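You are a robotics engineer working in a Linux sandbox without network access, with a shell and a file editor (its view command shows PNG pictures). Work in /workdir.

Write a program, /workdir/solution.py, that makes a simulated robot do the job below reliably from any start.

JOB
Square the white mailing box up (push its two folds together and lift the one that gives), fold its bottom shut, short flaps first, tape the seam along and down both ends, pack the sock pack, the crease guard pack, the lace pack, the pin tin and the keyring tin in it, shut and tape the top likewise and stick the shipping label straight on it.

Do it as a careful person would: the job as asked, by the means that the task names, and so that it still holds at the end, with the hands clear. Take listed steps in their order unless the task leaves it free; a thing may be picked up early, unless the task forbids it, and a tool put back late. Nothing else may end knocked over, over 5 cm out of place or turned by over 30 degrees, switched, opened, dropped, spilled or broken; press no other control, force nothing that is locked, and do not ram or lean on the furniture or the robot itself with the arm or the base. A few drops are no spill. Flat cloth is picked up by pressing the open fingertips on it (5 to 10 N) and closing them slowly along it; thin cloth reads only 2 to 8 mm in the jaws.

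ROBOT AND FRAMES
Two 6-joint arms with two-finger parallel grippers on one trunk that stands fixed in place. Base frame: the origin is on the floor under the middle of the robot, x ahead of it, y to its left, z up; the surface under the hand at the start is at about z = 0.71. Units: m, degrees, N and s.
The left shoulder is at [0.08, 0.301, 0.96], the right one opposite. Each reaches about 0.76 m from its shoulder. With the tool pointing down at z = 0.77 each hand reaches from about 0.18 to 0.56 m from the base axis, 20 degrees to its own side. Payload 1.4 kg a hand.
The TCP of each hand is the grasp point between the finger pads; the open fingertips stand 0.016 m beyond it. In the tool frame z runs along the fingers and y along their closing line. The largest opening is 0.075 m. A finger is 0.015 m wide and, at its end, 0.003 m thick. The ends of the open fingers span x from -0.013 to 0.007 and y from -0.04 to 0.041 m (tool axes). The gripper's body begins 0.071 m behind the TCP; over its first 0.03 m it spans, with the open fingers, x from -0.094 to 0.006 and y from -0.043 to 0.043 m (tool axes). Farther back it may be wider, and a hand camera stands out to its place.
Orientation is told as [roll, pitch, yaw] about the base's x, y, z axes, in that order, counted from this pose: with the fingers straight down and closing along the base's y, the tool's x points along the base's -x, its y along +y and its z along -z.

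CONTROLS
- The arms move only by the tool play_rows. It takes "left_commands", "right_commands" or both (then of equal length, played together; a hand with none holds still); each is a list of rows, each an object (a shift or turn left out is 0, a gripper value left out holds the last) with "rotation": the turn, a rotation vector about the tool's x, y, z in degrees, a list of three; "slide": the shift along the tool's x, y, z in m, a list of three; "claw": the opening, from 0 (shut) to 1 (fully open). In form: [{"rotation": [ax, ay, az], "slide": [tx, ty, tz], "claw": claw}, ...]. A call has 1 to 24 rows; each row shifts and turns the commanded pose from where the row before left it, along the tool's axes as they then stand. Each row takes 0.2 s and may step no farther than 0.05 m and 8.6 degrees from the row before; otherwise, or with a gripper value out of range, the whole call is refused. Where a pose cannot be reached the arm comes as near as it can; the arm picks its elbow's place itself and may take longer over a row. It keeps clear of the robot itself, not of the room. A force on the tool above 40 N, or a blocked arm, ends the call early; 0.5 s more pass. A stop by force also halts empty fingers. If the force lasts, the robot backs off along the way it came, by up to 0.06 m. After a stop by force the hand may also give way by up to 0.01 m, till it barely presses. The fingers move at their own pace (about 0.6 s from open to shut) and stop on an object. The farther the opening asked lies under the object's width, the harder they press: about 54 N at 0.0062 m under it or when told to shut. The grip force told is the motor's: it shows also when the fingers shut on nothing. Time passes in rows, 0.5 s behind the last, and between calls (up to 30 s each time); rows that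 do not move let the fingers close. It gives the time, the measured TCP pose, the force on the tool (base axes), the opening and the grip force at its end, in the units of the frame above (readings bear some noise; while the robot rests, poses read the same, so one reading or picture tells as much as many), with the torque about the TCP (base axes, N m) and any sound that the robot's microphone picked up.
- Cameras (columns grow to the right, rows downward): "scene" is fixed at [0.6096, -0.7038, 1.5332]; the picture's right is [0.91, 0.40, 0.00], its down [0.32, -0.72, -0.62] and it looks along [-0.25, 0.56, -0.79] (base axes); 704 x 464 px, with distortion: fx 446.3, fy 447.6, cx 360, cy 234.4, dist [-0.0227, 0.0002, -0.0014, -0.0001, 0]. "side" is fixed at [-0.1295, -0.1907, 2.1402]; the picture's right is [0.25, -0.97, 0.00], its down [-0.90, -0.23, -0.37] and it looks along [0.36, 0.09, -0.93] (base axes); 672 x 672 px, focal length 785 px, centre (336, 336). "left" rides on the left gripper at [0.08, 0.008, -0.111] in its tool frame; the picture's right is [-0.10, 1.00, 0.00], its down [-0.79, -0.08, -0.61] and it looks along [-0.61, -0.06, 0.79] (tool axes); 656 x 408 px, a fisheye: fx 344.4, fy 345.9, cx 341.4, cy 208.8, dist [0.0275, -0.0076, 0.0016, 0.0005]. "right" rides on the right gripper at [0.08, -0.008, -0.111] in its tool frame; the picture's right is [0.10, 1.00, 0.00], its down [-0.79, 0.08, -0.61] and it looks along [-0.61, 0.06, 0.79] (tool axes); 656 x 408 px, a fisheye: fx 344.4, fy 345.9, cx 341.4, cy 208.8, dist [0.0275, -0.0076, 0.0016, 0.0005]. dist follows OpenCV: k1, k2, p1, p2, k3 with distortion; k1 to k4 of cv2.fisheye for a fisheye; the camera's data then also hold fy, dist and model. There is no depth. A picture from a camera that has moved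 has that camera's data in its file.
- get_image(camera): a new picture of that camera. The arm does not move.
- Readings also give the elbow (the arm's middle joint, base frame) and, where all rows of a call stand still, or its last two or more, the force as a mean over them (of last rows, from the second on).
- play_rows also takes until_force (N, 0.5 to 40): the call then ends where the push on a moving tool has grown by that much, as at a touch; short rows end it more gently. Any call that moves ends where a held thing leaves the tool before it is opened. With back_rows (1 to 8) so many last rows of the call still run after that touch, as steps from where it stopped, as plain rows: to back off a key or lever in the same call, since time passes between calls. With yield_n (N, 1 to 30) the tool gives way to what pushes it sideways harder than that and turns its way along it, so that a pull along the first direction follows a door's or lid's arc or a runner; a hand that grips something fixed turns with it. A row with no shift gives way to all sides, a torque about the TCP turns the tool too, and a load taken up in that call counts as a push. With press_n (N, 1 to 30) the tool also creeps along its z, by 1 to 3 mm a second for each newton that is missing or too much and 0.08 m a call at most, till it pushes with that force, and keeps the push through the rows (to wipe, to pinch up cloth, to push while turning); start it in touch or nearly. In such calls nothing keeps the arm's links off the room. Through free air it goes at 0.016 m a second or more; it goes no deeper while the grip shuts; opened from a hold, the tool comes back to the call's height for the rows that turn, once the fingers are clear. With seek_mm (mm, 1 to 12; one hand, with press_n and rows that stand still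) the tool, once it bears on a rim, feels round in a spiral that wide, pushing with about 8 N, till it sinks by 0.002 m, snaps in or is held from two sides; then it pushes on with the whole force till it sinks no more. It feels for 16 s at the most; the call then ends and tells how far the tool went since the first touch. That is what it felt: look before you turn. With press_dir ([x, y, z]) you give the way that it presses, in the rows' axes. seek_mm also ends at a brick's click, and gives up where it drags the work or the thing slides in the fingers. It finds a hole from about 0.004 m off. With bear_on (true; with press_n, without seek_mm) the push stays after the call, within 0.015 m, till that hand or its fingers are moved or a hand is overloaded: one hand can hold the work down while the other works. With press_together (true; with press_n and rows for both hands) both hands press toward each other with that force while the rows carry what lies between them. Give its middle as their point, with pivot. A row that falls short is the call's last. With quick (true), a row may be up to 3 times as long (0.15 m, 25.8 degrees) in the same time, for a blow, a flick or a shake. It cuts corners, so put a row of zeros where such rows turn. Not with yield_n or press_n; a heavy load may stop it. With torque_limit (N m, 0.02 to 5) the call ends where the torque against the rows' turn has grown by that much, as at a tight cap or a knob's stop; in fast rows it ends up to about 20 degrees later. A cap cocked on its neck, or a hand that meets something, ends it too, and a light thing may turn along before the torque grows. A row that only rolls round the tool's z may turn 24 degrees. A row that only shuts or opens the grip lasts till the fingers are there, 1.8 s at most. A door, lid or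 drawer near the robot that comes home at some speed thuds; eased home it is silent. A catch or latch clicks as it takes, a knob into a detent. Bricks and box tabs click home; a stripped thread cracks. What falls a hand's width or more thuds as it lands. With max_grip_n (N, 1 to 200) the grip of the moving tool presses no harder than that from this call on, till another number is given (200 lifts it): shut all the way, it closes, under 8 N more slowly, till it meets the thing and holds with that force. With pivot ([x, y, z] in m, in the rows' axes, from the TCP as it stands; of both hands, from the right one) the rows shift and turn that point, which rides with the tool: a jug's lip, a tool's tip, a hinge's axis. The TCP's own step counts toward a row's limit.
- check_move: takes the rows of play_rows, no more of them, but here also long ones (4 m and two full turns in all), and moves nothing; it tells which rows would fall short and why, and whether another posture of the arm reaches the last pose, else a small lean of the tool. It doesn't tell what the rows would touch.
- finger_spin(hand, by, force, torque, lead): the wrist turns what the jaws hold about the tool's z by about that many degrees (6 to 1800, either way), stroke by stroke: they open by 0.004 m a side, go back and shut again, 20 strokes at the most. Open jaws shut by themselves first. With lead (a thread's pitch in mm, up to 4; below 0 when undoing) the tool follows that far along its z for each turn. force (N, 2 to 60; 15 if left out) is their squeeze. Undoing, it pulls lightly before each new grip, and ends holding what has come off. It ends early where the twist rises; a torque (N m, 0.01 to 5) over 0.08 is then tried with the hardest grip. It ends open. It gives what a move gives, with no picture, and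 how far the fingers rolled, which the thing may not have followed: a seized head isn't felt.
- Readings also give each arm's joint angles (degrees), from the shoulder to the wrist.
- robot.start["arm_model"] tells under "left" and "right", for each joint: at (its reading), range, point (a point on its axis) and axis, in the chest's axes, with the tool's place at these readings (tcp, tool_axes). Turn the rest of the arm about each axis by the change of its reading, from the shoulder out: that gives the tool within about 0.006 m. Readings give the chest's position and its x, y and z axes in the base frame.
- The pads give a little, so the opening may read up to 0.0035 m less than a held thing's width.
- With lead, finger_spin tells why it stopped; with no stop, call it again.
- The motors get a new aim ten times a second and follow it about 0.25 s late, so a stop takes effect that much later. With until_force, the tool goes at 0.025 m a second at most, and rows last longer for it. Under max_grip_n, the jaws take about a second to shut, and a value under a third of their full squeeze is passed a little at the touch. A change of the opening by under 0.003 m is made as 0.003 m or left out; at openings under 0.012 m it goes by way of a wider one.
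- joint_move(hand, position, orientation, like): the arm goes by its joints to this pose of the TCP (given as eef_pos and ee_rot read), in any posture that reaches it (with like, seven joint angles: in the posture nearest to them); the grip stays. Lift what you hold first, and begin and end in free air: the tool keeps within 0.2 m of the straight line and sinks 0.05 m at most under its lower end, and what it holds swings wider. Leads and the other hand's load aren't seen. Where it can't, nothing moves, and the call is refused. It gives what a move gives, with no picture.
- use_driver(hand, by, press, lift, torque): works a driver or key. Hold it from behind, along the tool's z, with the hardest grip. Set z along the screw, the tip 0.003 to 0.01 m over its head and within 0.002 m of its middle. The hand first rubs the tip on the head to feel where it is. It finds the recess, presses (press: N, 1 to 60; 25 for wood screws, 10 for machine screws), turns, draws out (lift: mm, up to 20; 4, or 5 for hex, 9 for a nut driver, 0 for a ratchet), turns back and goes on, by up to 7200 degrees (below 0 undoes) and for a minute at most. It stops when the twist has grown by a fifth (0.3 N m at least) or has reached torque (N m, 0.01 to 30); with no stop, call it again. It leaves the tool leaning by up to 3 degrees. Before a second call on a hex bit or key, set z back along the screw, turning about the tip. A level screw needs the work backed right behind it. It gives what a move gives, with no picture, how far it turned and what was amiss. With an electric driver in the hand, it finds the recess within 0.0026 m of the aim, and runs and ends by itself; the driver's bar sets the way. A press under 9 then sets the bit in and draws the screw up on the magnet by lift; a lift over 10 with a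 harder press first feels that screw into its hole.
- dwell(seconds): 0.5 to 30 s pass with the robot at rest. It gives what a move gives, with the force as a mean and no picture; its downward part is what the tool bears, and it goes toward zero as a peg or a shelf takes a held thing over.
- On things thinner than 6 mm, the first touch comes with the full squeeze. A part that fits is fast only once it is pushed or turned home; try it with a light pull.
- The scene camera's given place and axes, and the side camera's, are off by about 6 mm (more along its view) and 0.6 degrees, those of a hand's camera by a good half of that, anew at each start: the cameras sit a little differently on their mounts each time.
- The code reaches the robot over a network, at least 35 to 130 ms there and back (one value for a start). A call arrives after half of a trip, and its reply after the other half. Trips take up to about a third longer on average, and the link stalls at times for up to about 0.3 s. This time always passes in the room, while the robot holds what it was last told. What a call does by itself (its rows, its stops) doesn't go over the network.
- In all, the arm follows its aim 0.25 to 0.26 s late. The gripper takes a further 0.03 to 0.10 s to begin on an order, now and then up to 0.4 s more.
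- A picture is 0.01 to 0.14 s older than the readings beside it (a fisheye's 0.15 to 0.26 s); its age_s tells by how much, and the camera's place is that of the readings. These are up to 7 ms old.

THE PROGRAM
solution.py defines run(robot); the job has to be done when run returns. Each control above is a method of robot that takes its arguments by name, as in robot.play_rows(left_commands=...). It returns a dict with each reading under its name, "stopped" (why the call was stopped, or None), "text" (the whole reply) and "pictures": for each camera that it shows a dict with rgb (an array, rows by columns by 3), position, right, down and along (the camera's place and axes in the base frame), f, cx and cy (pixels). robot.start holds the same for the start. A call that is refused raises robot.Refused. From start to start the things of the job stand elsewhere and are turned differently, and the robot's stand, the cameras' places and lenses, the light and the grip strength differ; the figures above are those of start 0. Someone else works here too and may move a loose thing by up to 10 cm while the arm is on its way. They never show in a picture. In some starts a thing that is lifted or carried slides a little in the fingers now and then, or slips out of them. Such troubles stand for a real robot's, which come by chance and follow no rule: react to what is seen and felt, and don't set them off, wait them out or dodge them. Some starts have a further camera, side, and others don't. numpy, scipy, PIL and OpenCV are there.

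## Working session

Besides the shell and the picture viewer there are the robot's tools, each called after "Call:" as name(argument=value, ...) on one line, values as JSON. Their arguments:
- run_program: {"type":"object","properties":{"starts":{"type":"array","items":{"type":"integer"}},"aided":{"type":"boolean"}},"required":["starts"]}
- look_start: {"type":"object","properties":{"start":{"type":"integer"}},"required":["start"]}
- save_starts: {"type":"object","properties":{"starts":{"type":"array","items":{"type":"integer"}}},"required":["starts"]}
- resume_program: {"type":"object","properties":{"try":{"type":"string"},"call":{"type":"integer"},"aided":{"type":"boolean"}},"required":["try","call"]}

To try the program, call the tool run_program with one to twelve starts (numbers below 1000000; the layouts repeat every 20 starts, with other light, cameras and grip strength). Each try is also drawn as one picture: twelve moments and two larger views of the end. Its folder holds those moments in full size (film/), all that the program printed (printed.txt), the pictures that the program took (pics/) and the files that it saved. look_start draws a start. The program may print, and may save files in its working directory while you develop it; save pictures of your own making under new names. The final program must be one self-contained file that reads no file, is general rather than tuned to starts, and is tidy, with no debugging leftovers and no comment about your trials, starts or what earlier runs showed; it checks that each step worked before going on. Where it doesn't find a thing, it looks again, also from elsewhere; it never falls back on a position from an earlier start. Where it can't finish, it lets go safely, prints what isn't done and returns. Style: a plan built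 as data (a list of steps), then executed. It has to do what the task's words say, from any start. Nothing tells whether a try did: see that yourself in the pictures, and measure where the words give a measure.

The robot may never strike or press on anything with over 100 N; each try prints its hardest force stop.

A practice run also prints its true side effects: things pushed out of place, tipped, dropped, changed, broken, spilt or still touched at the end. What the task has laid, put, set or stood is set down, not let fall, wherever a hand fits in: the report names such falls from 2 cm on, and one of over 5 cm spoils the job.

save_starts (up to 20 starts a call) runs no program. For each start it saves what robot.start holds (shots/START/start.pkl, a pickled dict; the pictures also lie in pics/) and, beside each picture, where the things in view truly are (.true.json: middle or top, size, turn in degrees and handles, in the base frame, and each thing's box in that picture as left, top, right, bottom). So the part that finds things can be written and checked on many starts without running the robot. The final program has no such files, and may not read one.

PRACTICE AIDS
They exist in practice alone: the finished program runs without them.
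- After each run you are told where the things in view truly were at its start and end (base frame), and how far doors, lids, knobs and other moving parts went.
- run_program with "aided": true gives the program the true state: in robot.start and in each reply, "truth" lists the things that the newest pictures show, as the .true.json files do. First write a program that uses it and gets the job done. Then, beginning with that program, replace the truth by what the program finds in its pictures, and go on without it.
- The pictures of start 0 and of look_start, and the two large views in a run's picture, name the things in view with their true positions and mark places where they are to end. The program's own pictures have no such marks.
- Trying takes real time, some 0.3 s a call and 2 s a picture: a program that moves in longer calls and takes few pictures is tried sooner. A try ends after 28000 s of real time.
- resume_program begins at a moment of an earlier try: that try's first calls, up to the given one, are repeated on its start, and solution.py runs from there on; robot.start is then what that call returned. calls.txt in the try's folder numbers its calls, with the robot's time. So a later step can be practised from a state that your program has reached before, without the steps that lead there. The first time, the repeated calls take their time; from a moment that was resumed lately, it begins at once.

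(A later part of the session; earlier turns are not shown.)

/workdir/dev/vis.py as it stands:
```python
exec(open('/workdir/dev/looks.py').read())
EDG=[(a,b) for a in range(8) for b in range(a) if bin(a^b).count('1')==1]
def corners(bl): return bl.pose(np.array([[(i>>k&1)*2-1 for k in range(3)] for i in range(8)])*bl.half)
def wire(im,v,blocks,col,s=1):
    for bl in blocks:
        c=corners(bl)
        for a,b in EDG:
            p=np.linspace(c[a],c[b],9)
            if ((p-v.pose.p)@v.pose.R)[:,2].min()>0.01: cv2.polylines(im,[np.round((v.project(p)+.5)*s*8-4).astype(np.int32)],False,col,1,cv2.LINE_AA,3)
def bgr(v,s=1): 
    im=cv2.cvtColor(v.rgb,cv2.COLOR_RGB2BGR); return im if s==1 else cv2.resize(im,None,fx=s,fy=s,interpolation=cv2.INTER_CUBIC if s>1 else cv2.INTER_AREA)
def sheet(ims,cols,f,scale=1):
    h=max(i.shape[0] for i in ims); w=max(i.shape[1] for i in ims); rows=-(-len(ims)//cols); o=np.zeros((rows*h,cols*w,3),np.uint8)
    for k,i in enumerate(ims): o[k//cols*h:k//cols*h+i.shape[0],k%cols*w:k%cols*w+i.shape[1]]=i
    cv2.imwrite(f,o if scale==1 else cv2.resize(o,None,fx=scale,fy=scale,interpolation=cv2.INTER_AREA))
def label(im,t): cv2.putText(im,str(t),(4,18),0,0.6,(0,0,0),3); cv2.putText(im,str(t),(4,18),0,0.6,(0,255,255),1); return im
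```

View /tmp/a.png

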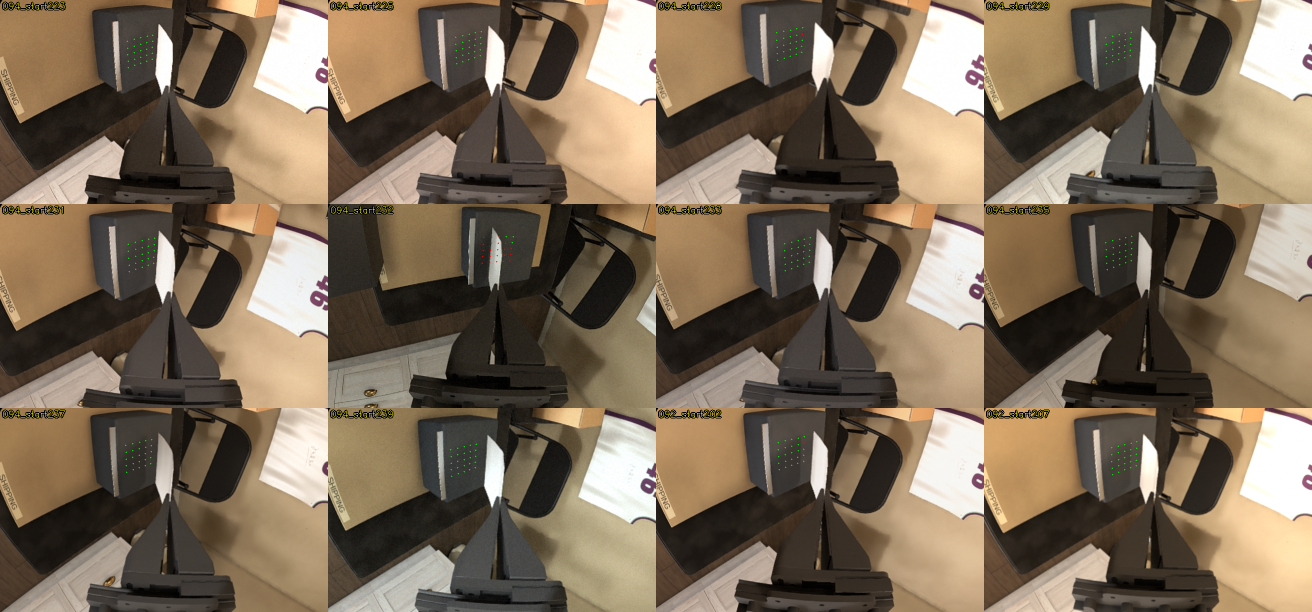

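```bash
cd /workdir && ls && ls runs | tail -15 && wc -l src/*
```

```text
dev
pics
runs
shots
solution.py
solution_099.py
src
src_085
src_087
src_088
src_089
src_092
src_094
src_099
src_v1
src_v2
start0
state
tools
view
096_start232
097_start235
098_start235
099_start1000
099_start1001
099_start1002
099_start1003
099_start1004
099_start1005
099_start1006
099_start1007
099_start1008
099_start1009
100_start1001
101_start232
   287 src/10_kinematics.py
   206 src/20_cameras.py
   219 src/30_body.py
   316 src/40_room.py
   180 src/50_moves.py
   115 src/51_fit.py
    48 src/52_sight.py
   260 src/53_find.py
    10 src/54_shapes.py
   215 src/55_square.py
   156 src/60_box.py
   159 src/62_flaps.py
   223 src/65_tape.py
   190 src/70_pack.py
    89 src/75_label.py
   103 src/90_plan.py
  2776 total
```

```bash
cd /workdir && cat src/51_fit.py
```

```text
# ---------------------------------------------------------------- fitting shapes to pictures

CARD_WHITE = vec(1.13, 1, 0.81)
# Hue, how far from it a colour may be, and its least saturation.
HUES = {'red': (4, 16, 0.3), 'orange': (30, 12, 0.42), 'yellow': (46, 12, 0.48),
        'green': (135, 55, 0.15), 'blue': (224, 25, 0.25), 'brown': (28, 40, 0.12)}
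EDGE_BINS = 12
COARSE, MEDIUM, FINE = 6, 3, 1


class Sight:
    """A picture, as maps of how well each pixel agrees with an edge or a colour: above zero for, below zero against."""

    def __init__(self, view, arms=()):
        self.view, self.arms, self.maps = view, arms, {}
        self.white = np.float32(CARD_WHITE * np.percentile((view.rgb / CARD_WHITE).max(axis=2), 97))

    @property
    def rgb(self):
        return self.view.rgb / self.white

    def edge_maps(self, shrink):
        soft = cv2.GaussianBlur(np.sqrt(self.rgb), (0, 0), 0.5 * shrink + 0.3)[::shrink, ::shrink]
        dx, dy = (1000 * cv2.Sobel(soft, cv2.CV_32F, *order) for order in ((1, 0), (0, 1)))
        found = cv2.Canny(dx.astype(np.int16), dy.astype(np.int16), 90, 170, L2gradient=True) > 0
        direction = angle_of(np.sum(dy * dy - dx * dx, axis=2), np.sum(-2 * dx * dy, axis=2)) / 2
        maps = []
        for angle in np.arange(EDGE_BINS) * 180 / EDGE_BINS:
            others = ~(found & (np.abs(wrap(direction - angle, 180)) < 16))
            near = np.exp(-np.minimum(cv2.distanceTransform(others.astype(np.uint8), cv2.DIST_L2, 3) / 2, 4) ** 2)
            maps.append(near - 0.2 - 0.6 * cv2.blur(near, (25, 25)))
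        return np.array(maps)

    def tint(self, colour):
        hue, saturation, value = cv2.split(cv2.cvtColor(cv2.GaussianBlur(self.rgb, (0, 0), 0.8), cv2.COLOR_RGB2HSV))
        if colour == 'pale':
            return np.minimum((0.3 - saturation) / 0.1, (value - 0.26) / 0.08).clip(0, 1)
        middle, spread, least = HUES[colour]
        return np.min([(spread - np.abs(wrap(hue - middle))) / 4, (saturation - least) / 0.08, (value - 0.1) / 0.05], axis=0).clip(0, 1)

    def read(self, colour, shrink, pixels, layer=0):
        """The map of a colour, or without a colour the edge map of each layer's direction, at these pixels."""
        if (colour, shrink) not in self.maps:
            maps = cv2.GaussianBlur(self.tint(colour), (0, 0), shrink)[None, ::shrink, ::shrink] - 0.5 if colour else self.edge_maps(shrink)
            self.maps[colour, shrink] = np.pad(np.int8(np.round(127 * maps * self.view.free[::shrink, ::shrink])), ((0, 0), (1, 1), (1, 1)))
        maps = self.maps[colour, shrink]
        columns, rows = ((pixels[..., k] / shrink + 1.5).clip(0, maps.shape[2 - k] - 1).astype(int) for k in (0, 1))
        return maps[layer, rows, columns] / np.float32(127)

    def shows(self, points, blocks):
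        eye = self.view.pose.p
        return ~np.any([hidden(blocks, eye, points)] + [arm.hide(eye, points) for arm in self.arms], axis=0)


class Match:
    """What some pictures ought to show of a thing among other blocks.

    The box is shaded too unevenly for its colour to be more than a rough guide."""

    def __init__(self, sights, thing, blocks, shrink):
        self.shrink, self.parts = shrink, []
        edges, blocks = thing.edges(), blocks + thing.blocks()
        paint = [] if isinstance(thing, Box) and shrink < COARSE else thing.paint()
        for sight in sights:
            lines = edges[sight.shows(edges.mean(axis=1), blocks)]
            step = 1 + len(lines) * shrink // 500
            self.parts.append((sight, None, lines[::step].reshape(-1, 3), step))
            self.parts += [(sight, colour, spots[sight.shows(spots, blocks)], 2 * sign) for colour, spots, sign in paint]

    def readings(self, moves):
        """For the thing moved in each of some ways: what its edges and spots meet, and their weights."""
        values, weights = [], []
        for sight, colour, points, weight in self.parts:
            local = sight.view.pose.inverse() @ moves
            pixels = sight.view.pixels((points @ np.swapaxes(local.R, -1, -2) + local.p[:, None]).astype(np.float32))
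            if colour:
                values.append(sight.read(colour, self.shrink, pixels))
            else:
                way = pixels[:, 1::2] - pixels[:, ::2]
                layer = np.round(heading(way) * EDGE_BINS / 180).astype(int) % EDGE_BINS
                values.append(sight.read(None, self.shrink, pixels[:, ::2] + way / 2, layer))
                weight = weight * np.minimum(np.hypot(way[..., 0], way[..., 1]) / 8, 1)
            weights.append(weight * (values[-1] != 0))
        return np.hstack(values), np.hstack(weights)

    def scores(self, moves):
        return dot(*self.readings(moves))

    def verdict(self):
        """The score of the thing where it is, and the weight of all that is in view of it. Without its colour it scores nothing."""
        values, weights = self.readings(Pose([0 * Z]))
        coloured = [np.sum(sight.read(colour, self.shrink, sight.view.project(spots)) > 0)
                    for sight, colour, spots, sign in self.parts if colour and sign > 0]
        return min(np.sum(values * weights), 0 if coloured and sum(coloured) < 3 else np.inf), np.sum(np.abs(weights))


def fit(sights, thing, blocks, shrink, reach, frame=None, count=150):
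    """The thing where the pictures show it, within `reach`: shifts along and turns about the frame's axes, and a change of the box's corner."""
    match, frame = Match(sights, thing, blocks, shrink), frame or Pose((*thing.pose.p[:2], TABLE))
    axes, corner = thing.pose.R, getattr(thing, 'corner', 90)

    def moves(rows):
        rigid = frame @ Pose(rows[:, :3], turn(rows[:, 3:6])) @ frame.inverse()
        slant = triple(cos(corner + rows[:, 6]) - cos(corner), sin(corner + rows[:, 6]) - sin(corner), 0) / sin(corner)
        return rigid, rigid @ Pose().turned(axes @ (np.eye(3) + slant[:, :, None] * Y) @ axes.T, frame.p)

    def score(rows):
        return match.scores(moves(rows)[1])

    best = search(score, -reach, np.minimum(reach, (*reach[:6], FLAT + 1 - corner)), count)[0]
    rigid, whole = (move[0] for move in moves(best[None]))
    thing = thing.at(Pose(whole(thing.pose.p), rigid.R @ axes))
    return thing.sheared(corner + best[6]) if best[6] else thing
```

```bash
cd /workdir && cat src/70_pack.py && cat src/53_find.py
```

```text
# ---------------------------------------------------------------- packing

class Goods(NamedTuple):
    """A thing to pack, its place in the box, and the thing that it is to lie on."""
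    colour: str
    size: tuple
    round: bool
    place: tuple
    under: str = None


# Two rows, as long as the hand fits in only lengthwise, and far enough right for the left flap to bend into the box.
GOODS = {'sock pack': Goods('blue', (0.115, 0.052, 0.038), False, (-0.012, -0.04)),
         'crease guard pack': Goods('green', (0.1, 0.05, 0.034), False, (-0.016, 0.022)),
         'lace pack': Goods('red', (0.085, 0.042, 0.026), False, (-0.012, -0.032), 'sock pack'),
         'pin tin': Goods('yellow', (0.05, 0.05, 0.026), True, (0.011, 0.037), 'crease guard pack'),
         'keyring tin': Goods('pale', (0.054, 0.054, 0.022), True, (-0.045, 0.037), 'crease guard pack')}
FLOOR = CARD - HEIGHT / 2
PACK_FORCE = 14


class Item(Thing):
    """One of the goods as it lies: z is up and x along its longer side."""

    def __init__(self, goods, on_its_side=False):
        self.goods, self.size, self.round = goods, np.array(goods.size)[[0, 2, 1] if on_its_side else [0, 1, 2]], goods.round
        length, width, height = self.size
        parts = disc(width / 2, height) if goods.round else [Block(Pose(), self.size)]
        lines = [pieces(*ring(width / 2, z)) for z in (-height / 2, height / 2)] if goods.round else [parts[0].edges()]
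        top = (ring(0.4 * width, 0) if goods.round else patch(length, width)) + height / 2 * Z
        super().__init__(parts, lines, 0 if goods.round else 90, **{goods.colour: top})

    def guesses(self):
        """A pack may lie flat or on its side, and any of the goods on the ground or on another."""
        under = self.pose.p[2] - self.size[2] / 2
        levels = [under] + [level for level in (TABLE + 0.004, TABLE + 0.04) if abs(level - under) > 0.008]
        items = [self] if self.round else [self, Item(self.goods, self.size[1] == self.goods.size[1])]
        return [item.at(Pose((*self.pose.p[:2], level + item.size[2] / 2), self.pose.R)) for level in levels for item in items]

    def likelihood(self, blocks):
        """It neither floats nor pierces another thing."""
        gaps = distances(blocks, self.pose(np.vstack([-self.size[2] / 2 * Z, times(np.linspace(-0.4, 0.4, 25) * self.size[0], X)])))
        return 1 if gaps[0] < 0.01 and gaps[1:].min() > 0.001 else 0.4

    def paint(self):
        halo = ring(0.5, 0) / (1 if self.round else 2 * np.abs(ring(0.5, 0)).max(axis=1, keepdims=True))
        return super().paint() + [(*self.spots, self.pose(halo * (self.size + 0.02) - self.size / 2 * Z), -1)]

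    def balls(self):
        radius = self.size[1:].max() / 2
        return np.column_stack([times(np.linspace(-1, 1, 3) * (self.size[0] / 2 - radius), X), np.full(3, radius)])


def plan_packing(bench, name, spot):
    """The left hand's grasp in a thing's axes, and the hand's poses down to a spot in the box.

    A slanting hand holds a pack only by its edges, so it slants no more than it must to reach it. A tin may dip as it is laid."""
    item, box, arm = bench.things[name], bench.box, bench.body.arms['left']
    length, width, height = item.size
    blocks, walls = bench.obstacles(name), box.blocks(0.08)
    goods = other_goods(bench, name)
    beside = [block for block in goods if box.pose.inverse()(block.pose.p)[2] > spot[2]]
    rises, gape = vec(0.215 - spot[2] + FLOOR, 0.12, 0.05, 0), opening(bench, name)

    def on_edge(angle):
        return height / 2 * cos(angle) + width / 2 * np.abs(sin(angle))

    def plan(rows):
        spin, pitch, slant, along, flip, skew, lean, shift, aside, reach = rows.T[..., None]
        spin = spin if item.round else 180 * (np.abs(spin) > 90)
        slant = np.sign(slant) * np.maximum(np.abs(slant) - 10, 0)
        slant, dip = (0 * slant, slant) if item.round else (slant, 0 * slant)
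        depth = np.minimum(0.022 + 0.02 * np.abs(sin(slant)), height - 0.003 - 0.01 * np.abs(sin(pitch)) - 0.033 * np.abs(sin(slant)))
        grasp = Pose(R=rz(spin)) @ tip_at(triple(along * (length - width), 0, height / 2 - depth), rx(slant) @ tool_axes(0, pitch))
        axes = rx(-lean) @ rz(skew + 180 * (flip > 0)) @ ry(dip) @ rz(-spin)
        laid = box.pose @ Pose(spot + triple(shift, aside, on_edge(np.hypot(lean, dip)) + rises), axes) @ grasp
        outward = cross(unit((box.pose.p - shoulder('left')) * (1, 1, 0)), Z)
        tilts = turn(times(reach * vec(1, 0.3, 0, 0), outward).reshape(-1, 3)).reshape(laid.R.shape[:1] + (4, 3, 3))
        return grasp, Pose(laid.p, tilts @ laid.R)

    def score(rows):
        grasp, laid = plan(rows)
        taking, laying = arm.roughly((item.pose @ grasp).shifted(times(vec(0.07, 0.04, 0), Z))), arm.roughly(laid)
        hand, inside = bench.balls('left', taking, gape), bench.balls('left', laying, width + 0.004)
        thing = Balls((laid[:, 3:] @ grasp.inverse())(item.balls()[:, :3])[:, None], np.full(3, width / 2))
        room = inside.without_tips().clear_of(walls) / (0.009 + 0.003 * bench.attempt)
        margins = [joint_margin(taking) / 7, hand.without_tips().clear_of(blocks) / 0.011, hand.clear_of(goods) / 0.008,
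                   hand.clear_of(ROBOT_BLOCKS) / 0.004 - 2.1,
                   joint_margin(laying) / 10, np.minimum(room, 4 * room - 0.9), inside.clear_of(ROBOT_BLOCKS) / 0.012 - 0.9,
                   inside.clear_of(goods) / 0.006 + 0.5, thing.clear_of(beside) / 0.006]
        cost = np.abs(rows) @ vec(0, 0.008, 0.02 if item.round else 0.06, 0.3, 0, 0.02, 0.008 if spot[2] == FLOOR else 0.02, 25, 25, 0.003)
        return np.minimum(np.concatenate(margins, axis=1).min(axis=1), 1.2) - cost

    high = vec(180, 25, 38, 0.3, 1, 5, 22, 0.008, 0.01, 35)
    best, margin = max((search(score, np.r_[-high[:-1], 0], high, count=900, rounds=9) for _ in range(2)), key=lambda found: found[1])
    note('packing', name, (best * (1, 1, 1, 1, 1, 1, 1, 1000, 1000, 1)).round(1), margin) #DEV
    if margin < -2.5:
        raise Failed(f'no way to take the {name} and lay it in the box')
    grasp, laid = plan(best[None])
    return grasp[0, 0], laid[0]


def other_goods(bench, name):
    return [block for other in GOODS if other != name for block in bench.things[other].blocks()]


def opening(bench, name):
    """How far the fingers open for a thing: less, if a neighbour is close to it, or the robot's platform to a pack."""
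    item = bench.things[name]
    beside = distances(other_goods(bench, name), item.points()).min() - 0.003
    behind = np.inf if item.round else 2 * (distances(ROBOT_BLOCKS, item.points() + 0.08 * Z).min() - 0.043)
    return min(item.size[1] + np.clip(min(beside, behind), 0.014, 0.025), 0.075)


def spot_for(bench, name):
    """Where the middle of a thing's underside is to be, in the axes of the box. It leaves its place only to stay well on the thing under it."""
    goods, box = GOODS[name], bench.box.pose
    if goods.under is None:
        return vec(*goods.place, FLOOR)
    under, leeway = bench.things[goods.under], 0.016 / (1 + bench.attempt)
    within = under.size[:2] / 2 - 0.014
    borne = np.clip(under.pose.inverse()(box((*goods.place, 0)))[:2], -within, within)
    *place, level = box.inverse()(under.pose((*borne, under.size[2] / 2)))
    return vec(*goods.place + np.clip(vec(*place) - goods.place, -leeway, leeway), level)


def take_item(bench, name, grasp):
    body, item = bench.body, bench.things[name]
    taken = item.pose @ grasp
    bench.travel({'left': taken.shifted(0.06 * Z)}, claw=opening(bench, name))
    confirm(bench, name)
    body.move({'left': taken.shifted(0.03 * Z)})
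    body.settle(['left'])
    body.move({'left': taken}, step=0.01)
    body.grip(['left'], 0, PACK_FORCE)
    bench.load('left', Load(name, grasp, item.size[1], item.balls(), contact=grasp(TIP)))
    bench.keep_hold('left')
    body.must(body.move({'left': taken.shifted(0.07 * Z)}, step=0.015))
    bench.keep_hold('left')


def set_item_down(bench, path, lying):
    """Lower the thing in the left hand along poses, let go of it unless the hand is held up on the way, and rise the same way."""
    body, load = bench.body, bench.loads['left']
    for count, pose in enumerate(path[1:-1], 1):
        body.must(body.move({'left': pose}, step=0.018, rest=1))
        note('lowered', (body.pose('left').p - pose.p) * 1000, verbose=1) #DEV
        if body.pose('left').p[2] > pose.p[2] + 0.013:
            rise_along(body, path[:count])
            raise Failed(f'something is in the way of the {load.name}')
    body.settle(['left'])
    body.move({'left': path[-1]}, step=0.008, rest=1)
    note('laid', body.arms['left'].width, body.arms['left'].miss * 1000) #DEV
    body.grip(['left'], load.width + 0.01)
    bench.load('left', None)
    bench.things[load.name] = bench.things[load.name].at(lying)
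    rise_along(body, path[:-1])


def rise_along(body, path):
    for pose in path[::-1]:
        body.move({'left': pose}, step=0.02)


def put_item_back(bench):
    load = bench.loads['left']
    lying = bench.things[load.name].pose
    path = [(lying @ load.grip).shifted(rise * Z) for rise in (0.07, 0.02, 0)]
    bench.travel({'left': path[0]})
    set_item_down(bench, path, lying)


def pack(name, bench):
    spot, box = spot_for(bench, name), bench.box
    grasp, laid = plan_packing(bench, name, spot)
    bench.retire(['right'])
    take_item(bench, name, grasp)
    bench.travel({'left': laid[0]})
    bench.body.settle(['left'], 0.003)
    confirm(bench, 'box')
    bench.keep_hold('left')
    lying, height = laid[3] @ grasp.inverse(), bench.things[name].size[2]
    path = [laid[0], laid[1], laid[1].toward(laid[2], 0.6), laid[2], laid[2].toward(laid[3], 0.5), laid[3]]
    set_item_down(bench, path, Pose((*lying((0, 0, -height / 2))[:2], box.pose(spot)[2] + height / 2), rz(heading(lying.axis(0)))))


def is_packed(name, bench):
    return not bench.holder(name) and np.all(np.abs(bench.box.pose.inverse()(bench.things[name].pose.p)) < vec(LENGTH, WIDTH, HEIGHT) / 2)


# ---------------------------------------------------------------- finding things


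def reach(x=0.0, y=0.0, z=0.0, turn_x=0.0, turn_y=0.0, turn_z=0.0, corner=0.0):
    return vec(x, y, z, turn_x, turn_y, turn_z, corner)


def refine(sights, thing, blocks, within, frame=None):
    thing = fit(sights, thing, blocks, MEDIUM, np.minimum(within, reach(0.02, 0.02, 0.015, 6, 6, 8, 10)), frame)
    return fit(sights, thing, blocks, FINE, np.minimum(within, reach(0.006, 0.006, 0.006, 2, 2, 2, 3)), frame, 100)


class Finding(NamedTuple):
    """A thing as some pictures show it, its score, the weight of all that is in view of it, and the doubt (0 to 1) that its place raises."""
    thing: Thing
    score: float
    weight: float
    doubt: float = 1.0

    @property
    def sure(self):
        return self.weight > 20 and self.score > np.interp(self.doubt, (0.5, 1), self.thing.least_quality) * self.weight


def judge(sights, thing, blocks, doubt=1.0):
    return Finding(thing, *Match(sights, thing, blocks, FINE).verdict(), doubt)


def locate(sights, guesses, blocks, distance):
    """The best of some guesses, each fitted where it is and within a distance. The first guess and small shifts are favoured."""
    found, merits = [], []
    for rank, guess in enumerate(guesses):
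        within = reach(distance, distance, turn_z=guess.turning, corner=12 * isinstance(guess, Box))
        rough = fit(sights, guess, blocks, COARSE, within, count=int(100 + 2500 * distance))
        starts = [rough, rough.at(rough.pose @ Pose(R=rz(90)))] if isinstance(guess, Item) and not guess.round else [rough]
        nearer = [fit(sights, start, blocks, COARSE, np.minimum(within, reach(0.04, 0.04, turn_z=20, corner=10)), count=80) for start in starts]
        for thing in (refine(sights, start, blocks, within) for start in (guess, *nearer)):
            doubt = min(np.linalg.norm(thing.pose.p - guesses[0].pose.p) / 0.03, 1)
            found.append(judge(sights, thing, blocks, doubt))
            merits.append((found[-1].score - 6 * doubt) * (1 - 0.1 * doubt - 0.1 * (rank > 0) - 0.02 * rank) * thing.likelihood(blocks))
    note('locate', *(round(one) for one in merits), verbose=1) #DEV
    return found[np.argmax(merits)]


def take_stock(sights):
    """All things, each searched for on its side of the table or round its board; after a poor match, quarter by quarter."""
    things = {}

    def seek(name, shape, pose, distance):
        found = locate(sights, [shape.at(pose)], [], distance)
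        if found.score < 0.24 * found.weight:
            note('quarters', name, *found[1:3], verbose=1) #DEV
            quarters = [shape.at(pose.shifted(offset)) for offset in patch(2 * distance, 2 * distance, 2)]
            found = max(found, locate(sights, quarters, [], distance / 2), key=lambda finding: finding.score)
        note('stock', name, *found[1:3], verbose=1) #DEV
        if not found.sure:
            raise Failed(f'the {name} is not to be seen')
        things[name] = found.thing
        return vec(*found.thing.pose.p[:2], TABLE + BOARD)

    seek('box', Box(Pose(), FLAT), lying(0.38, -0.05, 90), 0.22)
    seek('leaflet', LEAFLET_SHAPE, Pose((0.56, 0, TABLE)), 0.22)
    middle = seek(BOARDS[0], board(0.25, 0.3), Pose((0.4, 0.33, TABLE + BOARD / 2)), 0.2)
    for name, goods in GOODS.items():
        seek(name, Item(goods), Pose(middle + goods.size[2] / 2 * Z), 0.12)
    middle = seek(BOARDS[1], board(0.29, 0.35), Pose((0.42, -0.45, TABLE + BOARD / 2)), 0.2)
    seek(GUN, GUN_SHAPE, Pose(middle + 0.029 * Z), 0.17)
    seek(FEEDER, FEEDER_SHAPE, Pose(middle + 0.075 * Z), 0.17)
    edge = np.median([things[name].points()[:, 0].min() for name in ('box', *BOARDS)]) - 0.03
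    return {**things, 'table': TABLE_SHAPE.at(Pose((edge, 0, TABLE)))}


def survey_table(bench):
    sights = [Sight(view) for view in survey(bench.body, 0.03 * bench.attempt * X)]
    bench.things = take_stock(sights)
    survey_note(bench, sights) #DEV
    bench.homes = {name: thing.pose for name, thing in bench.things.items()}


def shares(sights, points, normals, blocks, picture):
    """For each group of points on a face, the highest mean that any sight's `picture` has there; -1 if none has them well in view."""
    best = np.full(len(points), -1.0)
    for sight in sights:
        pixels = sight.view.project(points)
        seen = (sample(sight.view.free, pixels) > 0.9) & sight.shows(points.reshape(-1, 3), blocks).reshape(points.shape[:2])
        mean = np.sum(sample(picture(sight), pixels) * seen, axis=1) / np.maximum(seen.sum(axis=1), 1)
        facing = dot(unit(sight.view.pose.p - points[:, 0]), normals)
        best = np.maximum(best, np.where((seen.mean(axis=1) > 0.6) & (facing > 0.25), mean, -1))
    return best


def tape_along(sights, box, blocks):
    """How much tape shows at the places of SEAM, which runs on down both ends."""
    spots = triple(np.clip(SEAM, -END, END)[:, None], np.linspace(-0.01, 0.01, 5), DECK - np.maximum(np.abs(SEAM[:, None]) - END, 0))
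    normals = np.where(np.abs(SEAM[:, None]) < END, Z, times(np.sign(SEAM), box.pose.axis(0)))
    return shares(sights, box.pose(spots * 1.02), normals, blocks + box.blocks(), lambda sight: sight.tint('orange'))


def fit_flaps(sights, box, blocks):
    """The box with the angles of its upper flaps. A hidden flap stays as it is thought to be."""
    for side in LONG_SIDES + SHORT_SIDES:
        thought = best = box.flaps[side, 1]
        for shrink, changes in (MEDIUM, np.r_[0, np.arange(-24, 103, 6) - thought]), (FINE, np.arange(-4, 5, 2)):
            angles = best + changes
            scores = [Match(sights, box.folded([side], angle), blocks, shrink).verdict()[0] for angle in angles]
            best = angles[np.argmax(scores - 0.12 * np.abs(angles - thought))]
        box = box.folded([side], float(best))
    return box


def read_box(sights, found, blocks):
    """The box with its flaps, which are shut if tape lies on the seam, and then its place once more."""
    box = found.thing
    if box.pose.R[2, 2] > 0.7:
        shut = box.folded(SHORT_SIDES + LONG_SIDES, 90.0)
        taped = box.flaps[FAR, 1] > 40 and np.sum(tape_along(sights, shut, blocks)[np.abs(SEAM) < END] > 0.7) > 8
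        box = shut if taped else fit_flaps(sights, box, blocks)
    return judge(sights, refine(sights, box, blocks, reach(0.008, 0.008, 0.004 * (len(sights) > 1), turn_z=3, corner=4)), blocks, found.doubt)


def look_into_box(bench, shift=0):
    return look_over(bench, bench.box.pose(patch(LENGTH, WIDTH) - 0.03 * Z), {'left': (160 - shift, 90 - abs(shift) / 2)})


def look_toward(bench, name, shift):
    """Pictures of a thing's supposed place, from the usual directions or from some degrees beside them."""
    thing = bench.things[name]
    if name == 'box':
        azimuth, elevations = (112, (32, 38)) if thing.is_shut() else (125, (40, 58))
        directions = {hand: (SIDE[hand] * (azimuth + shift), above + shift / 2)
                      for hand, above in zip(HANDS, elevations) if not bench.loads[hand]}
        return look_over(bench, thing.points(), directions)
    if name in GOODS and is_packed(name, bench):
        return look_into_box(bench, shift)
    hand = 'left' if thing.pose.p[1] > (-0.12 if name in GOODS else 0.12) else 'right'
    return look_over(bench, thing.points(), {hand: (SIDE[hand] * (165 - shift), 66)})


def overview(bench):
    """Pictures of the whole table, as far as the hands can take them."""
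    sights, table = [], bench.things['table'].pose
    for hand, y in ('right', -0.45), ('right', -0.1), ('left', 0.35), ('left', 0.05):
        with suppress(Failed):
            bench.retire([OTHER[hand]])
            sights += look_over(bench, table(patch(0.36, 0.36) + (0.16, y, 0)), {hand: (160 * SIDE[hand], 75)})
    with suppress(Failed):
        sights += look_into_box(bench)
    return sights + glance(bench, ['scene'])


def find(bench, name, tipped=False):
    """Look at a thing where it is thought to be; failing that, search the table and look from another side. Gives the last pictures."""
    for shift in 0, 20, -20:
        thought, blocks, found = bench.things[name], bench.obstacles(name), None
        guesses = thought.tippings() if tipped else thought.guesses()
        with suppress(Failed):
            sights = look_toward(bench, name, shift)
            found = locate(sights, guesses, blocks, 0.11)
            found = read_box(sights, found, blocks) if name == 'box' else found
            found_note(bench, name, sights, found) #DEV
        if found and found.sure:
            bench.things[name] = found.thing
            if thought.pose.gap(found.thing.pose)[0] < 0.06 or shift < 0:
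                return sights
        elif shift >= 0:
            seeds = [guess.at(Pose((0.38, y, guess.pose.p[2]), guess.pose.R)) for guess in guesses for y in (0, 0.38, -0.38)]
            sights = overview(bench)
            found = locate(sights, seeds, blocks, 0.24)
            found_note(bench, name, sights, found, 'wide') #DEV
            bench.things[name] = found.thing if found.sure else thought
    raise Failed(f'the {name} is not to be found')


def confirm(bench, name):
    """With the hands at the ready, make sure that a thing is still in its place."""
    bench.body.stay(HANDS, rest=1)
    sights, thought, blocks = glance(bench), bench.things[name], bench.obstacles(name)
    found = locate(sights, [thought], blocks, 0.11)
    shift = np.linalg.norm(found.thing.pose.p - thought.pose.p)
    twist = abs(wrap(heading(found.thing.pose.axis(0)) - heading(thought.pose.axis(0)), 180))
    confirm_note(bench, name, sights, found) #DEV
    if found.sure and max(shift / 0.01, twist / 5) > 1 + bench.attempt / 3:
        bench.things[name] = found.thing
        raise Failed(f'the {name} has been moved')
    if not found.sure and found.weight > 60 and bench.attempt == 0:
        raise Failed(f'the {name} is not where it was')


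def look_at_grip(bench):
    """See with both cameras how the gun has slid and turned between the pads. The other hand looks about along the line in which they close."""
    hand = bench.holder(GUN)
    bench.keep_hold(hand)
    load, other, blocks, tool = bench.loads[hand], OTHER[hand], bench.obstacles(), bench.body.pose(hand)
    gun, side = GUN_SHAPE.at(tool @ load.grip.inverse()), vec(-0.3, SIDE[other], 0.5)
    line = tool.axis(1) * np.sign(tool.axis(1) @ (side + Z / 2))
    for share, within in (0.6, reach(0.025, z=0.025, turn_y=30)), (1.2, reach(0.04, z=0.04, turn_y=70)):
        with suppress(Failed):
            way = line + share * side
            direction = heading(way), angle_of(np.hypot(*way[:2]), way[2])
            sights = look_over(bench, gun.pose(patch(0.24, 0.1) - 0.04 * X), {other: direction}, GUN) + glance(bench, [hand], GUN)
            starts = gun, fit(sights, gun, blocks, COARSE, within, tool, count=300)
            findings = [judge(sights, refine(sights, start, blocks, within, tool), blocks, 0.5) for start in starts]
            found = max(findings, key=lambda finding: finding.score)
            grip_note(bench, hand, sights, gun, found) #DEV
            if found.sure:
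                return bench.load(hand, load._replace(grip=found.thing.pose.inverse() @ bench.body.pose(hand)))


def look_at_box(bench, tipped=False):
    """Find the box and the bare stretches of its upper seam. A hidden place stays as it is thought to be."""
    sights = find(bench, 'box', tipped)
    box = bench.box
    if box.pose.R[2, 2] > 0.7 and box.is_shut():
        tape = tape_along(sights, box, bench.obstacles('box'))
        note('tape', ''.join('?' if t < 0 else str(int(t * 9.9)) for t in tape[::-1])) #DEV
        bench.box = box.with_bare(np.where(tape < 0, box.bare, np.convolve((0 <= tape) & (tape < 0.4), np.ones(3), 'same') == 3))


def look_at_gun(bench):
    if not bench.holder(GUN):
        find(bench, GUN)


def look_at_item(name, bench):
    if bench.holder(name):
        put_item_back(bench)
        find(bench, 'box')
    find(bench, name)


def look_at_feeder(bench):
    """The label is not in the hand if the feeder still shows it."""
    spots = bench.things[FEEDER].pose(patch(0.06, 0.05) + 0.015 * X)
    white = shares(glance(bench, ['right'], 'label'), spots[None], Z, [], lambda sight: np.float32(sight.rgb.min(axis=2) > 0.4))[0]
    note('feeder', white) #DEV
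    if white > 0.6:
        bench.load('right', None)


def ink(sight):
    return np.float32(cv2.morphologyEx(sight.rgb[..., 0], cv2.MORPH_BLACKHAT, np.ones((7, 7))) > 0.15)


def look_at_label(bench):
    """The label is on the box if its print shows there. The feeder holds no second one."""
    if bench.holder('label'):
        return
    find(bench, 'box')
    spots = (bench.box.pose @ LABEL_PLACE)(patch(LABEL_LENGTH, 0.04, 40) - 0.008 * Y + 0.002 * Z)
    for hand in HANDS:
        with suppress(Failed):
            bench.retire([OTHER[hand]])
            share = shares(look_over(bench, spots, {hand: (SIDE[hand] * 140, 65)}), spots[None], Z, [], ink)[0]
            note('print', share) #DEV
            bench.labelled = share > 0.03
        if bench.labelled:
            return
    raise Failed('the label does not show on the box')
```

```bash
cd /workdir && cat tools/pics.py; cat dev/f7.py; ls runs/101_start232 runs/101_start232/pics | head -80; cat runs/101_start232/printed.txt | tail -60
```

```text
# pictures of a try between two robot times: pics.py RUN t0 t1 [camera] [scale]
import sys,glob,os,cv2
sys.path.insert(0,'/workdir/tools'); from mont import mont
d=glob.glob('/workdir/runs/%s*'%sys.argv[1])[0]; t0,t1=map(float,sys.argv[2:4]); cam=sys.argv[4] if len(sys.argv)>4 else ''; sc=float(sys.argv[5]) if len(sys.argv)>5 else 0.42
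files=[f for f in sorted(glob.glob(d+'/pics/*.png'),key=lambda f:int(os.path.basename(f).split('_')[0])) if not os.path.basename(f).startswith('000_')]
gi=[l.split() for l in open(d+'/calls.txt') if l.split()[0].isdigit() and l.split()[3]=='get_image']; gi=gi[len(gi)-len(files):]
ims=[]
for c,f in zip(gi,files):
    if t0<=float(c[1])<=t1 and cam in os.path.basename(f):
        im=cv2.imread(f); t='%s %ss %s'%(c[0],c[1],os.path.basename(f)[:-4]); cv2.putText(im,t,(4,26),0,0.9,(0,0,0),5); cv2.putText(im,t,(4,26),0,0.9,(0,255,255),2); ims.append(im)
print(len(ims)); mont(ims,'/tmp/m.png',max(1,int(1400/(656*sc))),sc,False)
exec(open('/workdir/dev/vis.py').read())
ims=[]
Ls=read_looks('101_start232')
for i in(5,7):
    L=Ls[i]; b,S=sights_of(L); t=L['true']
    for s in S:
        c,spots,_=t.paint()[0]; ok=s.shows(spots,b.obstacles(L['name'])+t.blocks()); px=s.view.project(spots)
        hsv=cv2.cvtColor(cv2.GaussianBlur(s.rgb,(0,0),.8),cv2.COLOR_RGB2HSV)
        print(i,ok.sum(),np.median(np.array([sample(hsv[...,k],px) for k in range(3)]),axis=1),(sample(s.tint(c),px)>.5).sum(),(s.read(c,FINE,px)>0).sum(),(sample(s.view.free,px)>.5).sum())
        im=bgr(s.view)
        for p,o in zip(px,ok): cv2.circle(im,tuple(p.round().astype(int).tolist()),1,(255,0,255) if o else (0,0,255),-1)
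        ims.append(im)
sheet(ims,2,'/tmp/a.png',1)
runs/101_start232:
calls.txt
film
film.png
log.txt
looks.log
notes.txt
pics
printed.txt
solution.py

runs/101_start232/pics:
582_right.json
582_right.png
587_left.json
587_left.png
588_right.json
588_right.png
599_left.json
599_left.png
600_right.json
600_right.png
620_left.json
620_left.png
624_left.json
624_left.png
625_right.json
625_right.png
637_left.json
637_left.png
638_right.json
638_right.png
656_left.json
656_left.png
660_right.json
660_right.png
664_right.json
664_right.png
668_left.json
668_left.png
673_left.json
673_left.png
676_left.json
676_left.png
677_scene.json
677_scene.png
680_left.json
680_left.png
684_left.json
684_left.png
685_right.json
685_right.png
695_left.json
695_left.png
698_left.json
698_left.png
699_right.json
699_right.png
710_left.json
710_left.png
711_right.json
711_right.png
716_left.json
716_left.png
717_right.json
717_right.png
729_left.json
729_left.png
730_right.json
730_right.png
747_left.json
747_left.png
752_left.json
752_left.png
753_right.json
753_right.png
768_left.json
768_left.png
769_right.json
769_right.png
== RESUMED 533
```

```bash
cd /workdir && python3 tools/pics.py 101_start232 1180 1260 left 0.7; grep -n -i "guard" runs/101_start232/notes.txt | head -20; cat runs/101_start232/looks.log | cut -c1-200 | head -20
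```

```text
7
17:== MARK pack_the_crease_guard_pack#0 call 570 time 1133.5 cpu 8
18:570 packing crease guard pack [176.3  -9.6   0.    0.    0.6   0.6  -7.6  -0.3   6.2   2.6] 0.6061
20:575 confirm #3 crease guard pack shift 1 52/129 belief err -0 3 0 -0.7
31:605 find #5 crease guard pack 0.317 0.000 0.733 yaw 91.0 q 0.00 w 103 err -3 3 -0 -1.0
32:    find #5 crease guard pack 0.317 0.000 0.733 yaw 91.0 q 0.00 w 103 err -3 3 -0 -1.0
39:626 wide #6 crease guard pack 0.389 -0.001 0.733 yaw 96.7 q 0.00 w 27 err 69 2 -0 4.7 BAD
40:    wide #6 crease guard pack 0.389 -0.001 0.733 yaw 96.7 q 0.00 w 27 err 69 2 -0 4.7 BAD
43:629 find #7 crease guard pack 0.316 0.000 0.733 yaw 92.2 q 0.22 w 108 err -4 3 -0 0.2
44:    find #7 crease guard pack 0.316 0.000 0.733 yaw 92.2 q 0.22 w 108 err -4 3 -0 0.2
��Y}�(�kind��confirm��name��	sock pack��aim��pack the sock pack��views�]�(}�(h�left��pose��Pose�Q)��}�(�p��numpy._core.multiarray��_reconstruct����numpy��ndarray���K��Cb���R�(
�-)�?���tSH�?e	i~QY�?��
�-)�?���tSH�?e	i~QY�?�P��[�?���tSH�?e	i~QY�?�P��[�?���tSH�?e	i~QY�?<�9z���?���tSH�?e	i~QY�?<�9z���?���tSH�?e	i~QY�?ܗ�r���?���tSH�?e	i~QY�?ܗ�r���?���tSH�?e	i~QY�?z;ik��?���tSH�?e	i~QY�?z;ik��?���tS
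�-)ſ���tSH�?e	i~QY�?��
�-)ſ���tSH�?e	i~QY�?]	s��Mƿ���tSH�?e	i~QY�?]	s��Mƿ���tSH�?e	i~QY�?�eۗ�rǿ���tSH�?e	i~QY�?�eۗ�rǿ���tSH�?e	i~QY�?!�C���ȿ���tSH�?e	i~QY�?!�C���ȿ���tSH�?e	i~QY�?��u�ɿ���tSH�?e	i~QY�?��u�ɿ���tSH�?e	i~QY
#�?�z�G�ʿmt���?��P
#�?�z�G�ʿmt���?YV?��?�z�G�ʿOJ���'�?YV?��?�z�G�ʿOJ���'�?���-��?�z�G�ʿ1 ���2�?���-��?�z�G�ʿ1 ���2�?������?�z�G�ʿ�Њ�=�?������?�z�G�ʿ�Њ�=�?e	i~QY�?�z�G�ʿ���tSH�?e	i~QY�?�z�G�ʿ���tSH�?
�-)ſ��
�-)ſ�P��[Ŀ�P��[Ŀ<�9z��¿<�9z��¿ܗ�r����ܗ�r����z;ik���z;ik���
�-)�?��
�-)�?]	s��M�?]	s��M�?�eۗ�r�?�eۗ�r�?!�C����?!�C����?��u��?��u��?
#�?�z�G��?mt���?��P
#�?�z�G��?mt���?��x�xU�?�z�G��?����M�?��x�xU�?�z�G��?����M�?M��懻?�z�G��?��|��?M��懻?�z�G��?��|��?�g��T��?�z�G��?��k���?�g��T��?�z�G��?��k���?�+O#��?�z�G��?�[$���?�+O#��?�z�G��?�
�spots�}��pale�hhK��h��R�(KK@K��h�B`	i~QY�?��Q��ǿ���tSH�?`	i~QY�?�����������tSH�?`	i~QY�?)\���(�����tSH�?`	i~QY�?�z�Gᚿ���tSH�?`	i~QY�?�z�G�?���tSH�?`	i~QY�?)\���(�?���tSH�?`	i~QY�?���
Ps�?�hr1�S�?7�A`���?�t�bh$hhK��h��R�(KKK��h�CH����h?p�s���p�s���?����h?�?�t�bubh�]�h�Q)��}�(hhQ)��}�(hhhK��h��R�(KK��h�C
=qG?���vȴ9G?�t�j~�ۇ��G���t�j~�G��z�G�{��Nt����size�hhK��h��R�(KK��h�Cq=
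ףp�?9��v���?��~j�t�?�t�b�round��hhQ)��}�(hhhK��h��R�(KK��h�C���K�E�?�����3�?��Q���?�t�bh$hhK��h��R�(KKK��h�CH��aH}z}�"����?"������aH}z}�������
ףp�?9��v���?��~j�t�?�t�bubah�]�hhK��h��R�(KK`KK��h�Bq=
ףp�?9��v���?��~j�t��q=
ףp�?&x0OԿ�?��~j�t��q=
```

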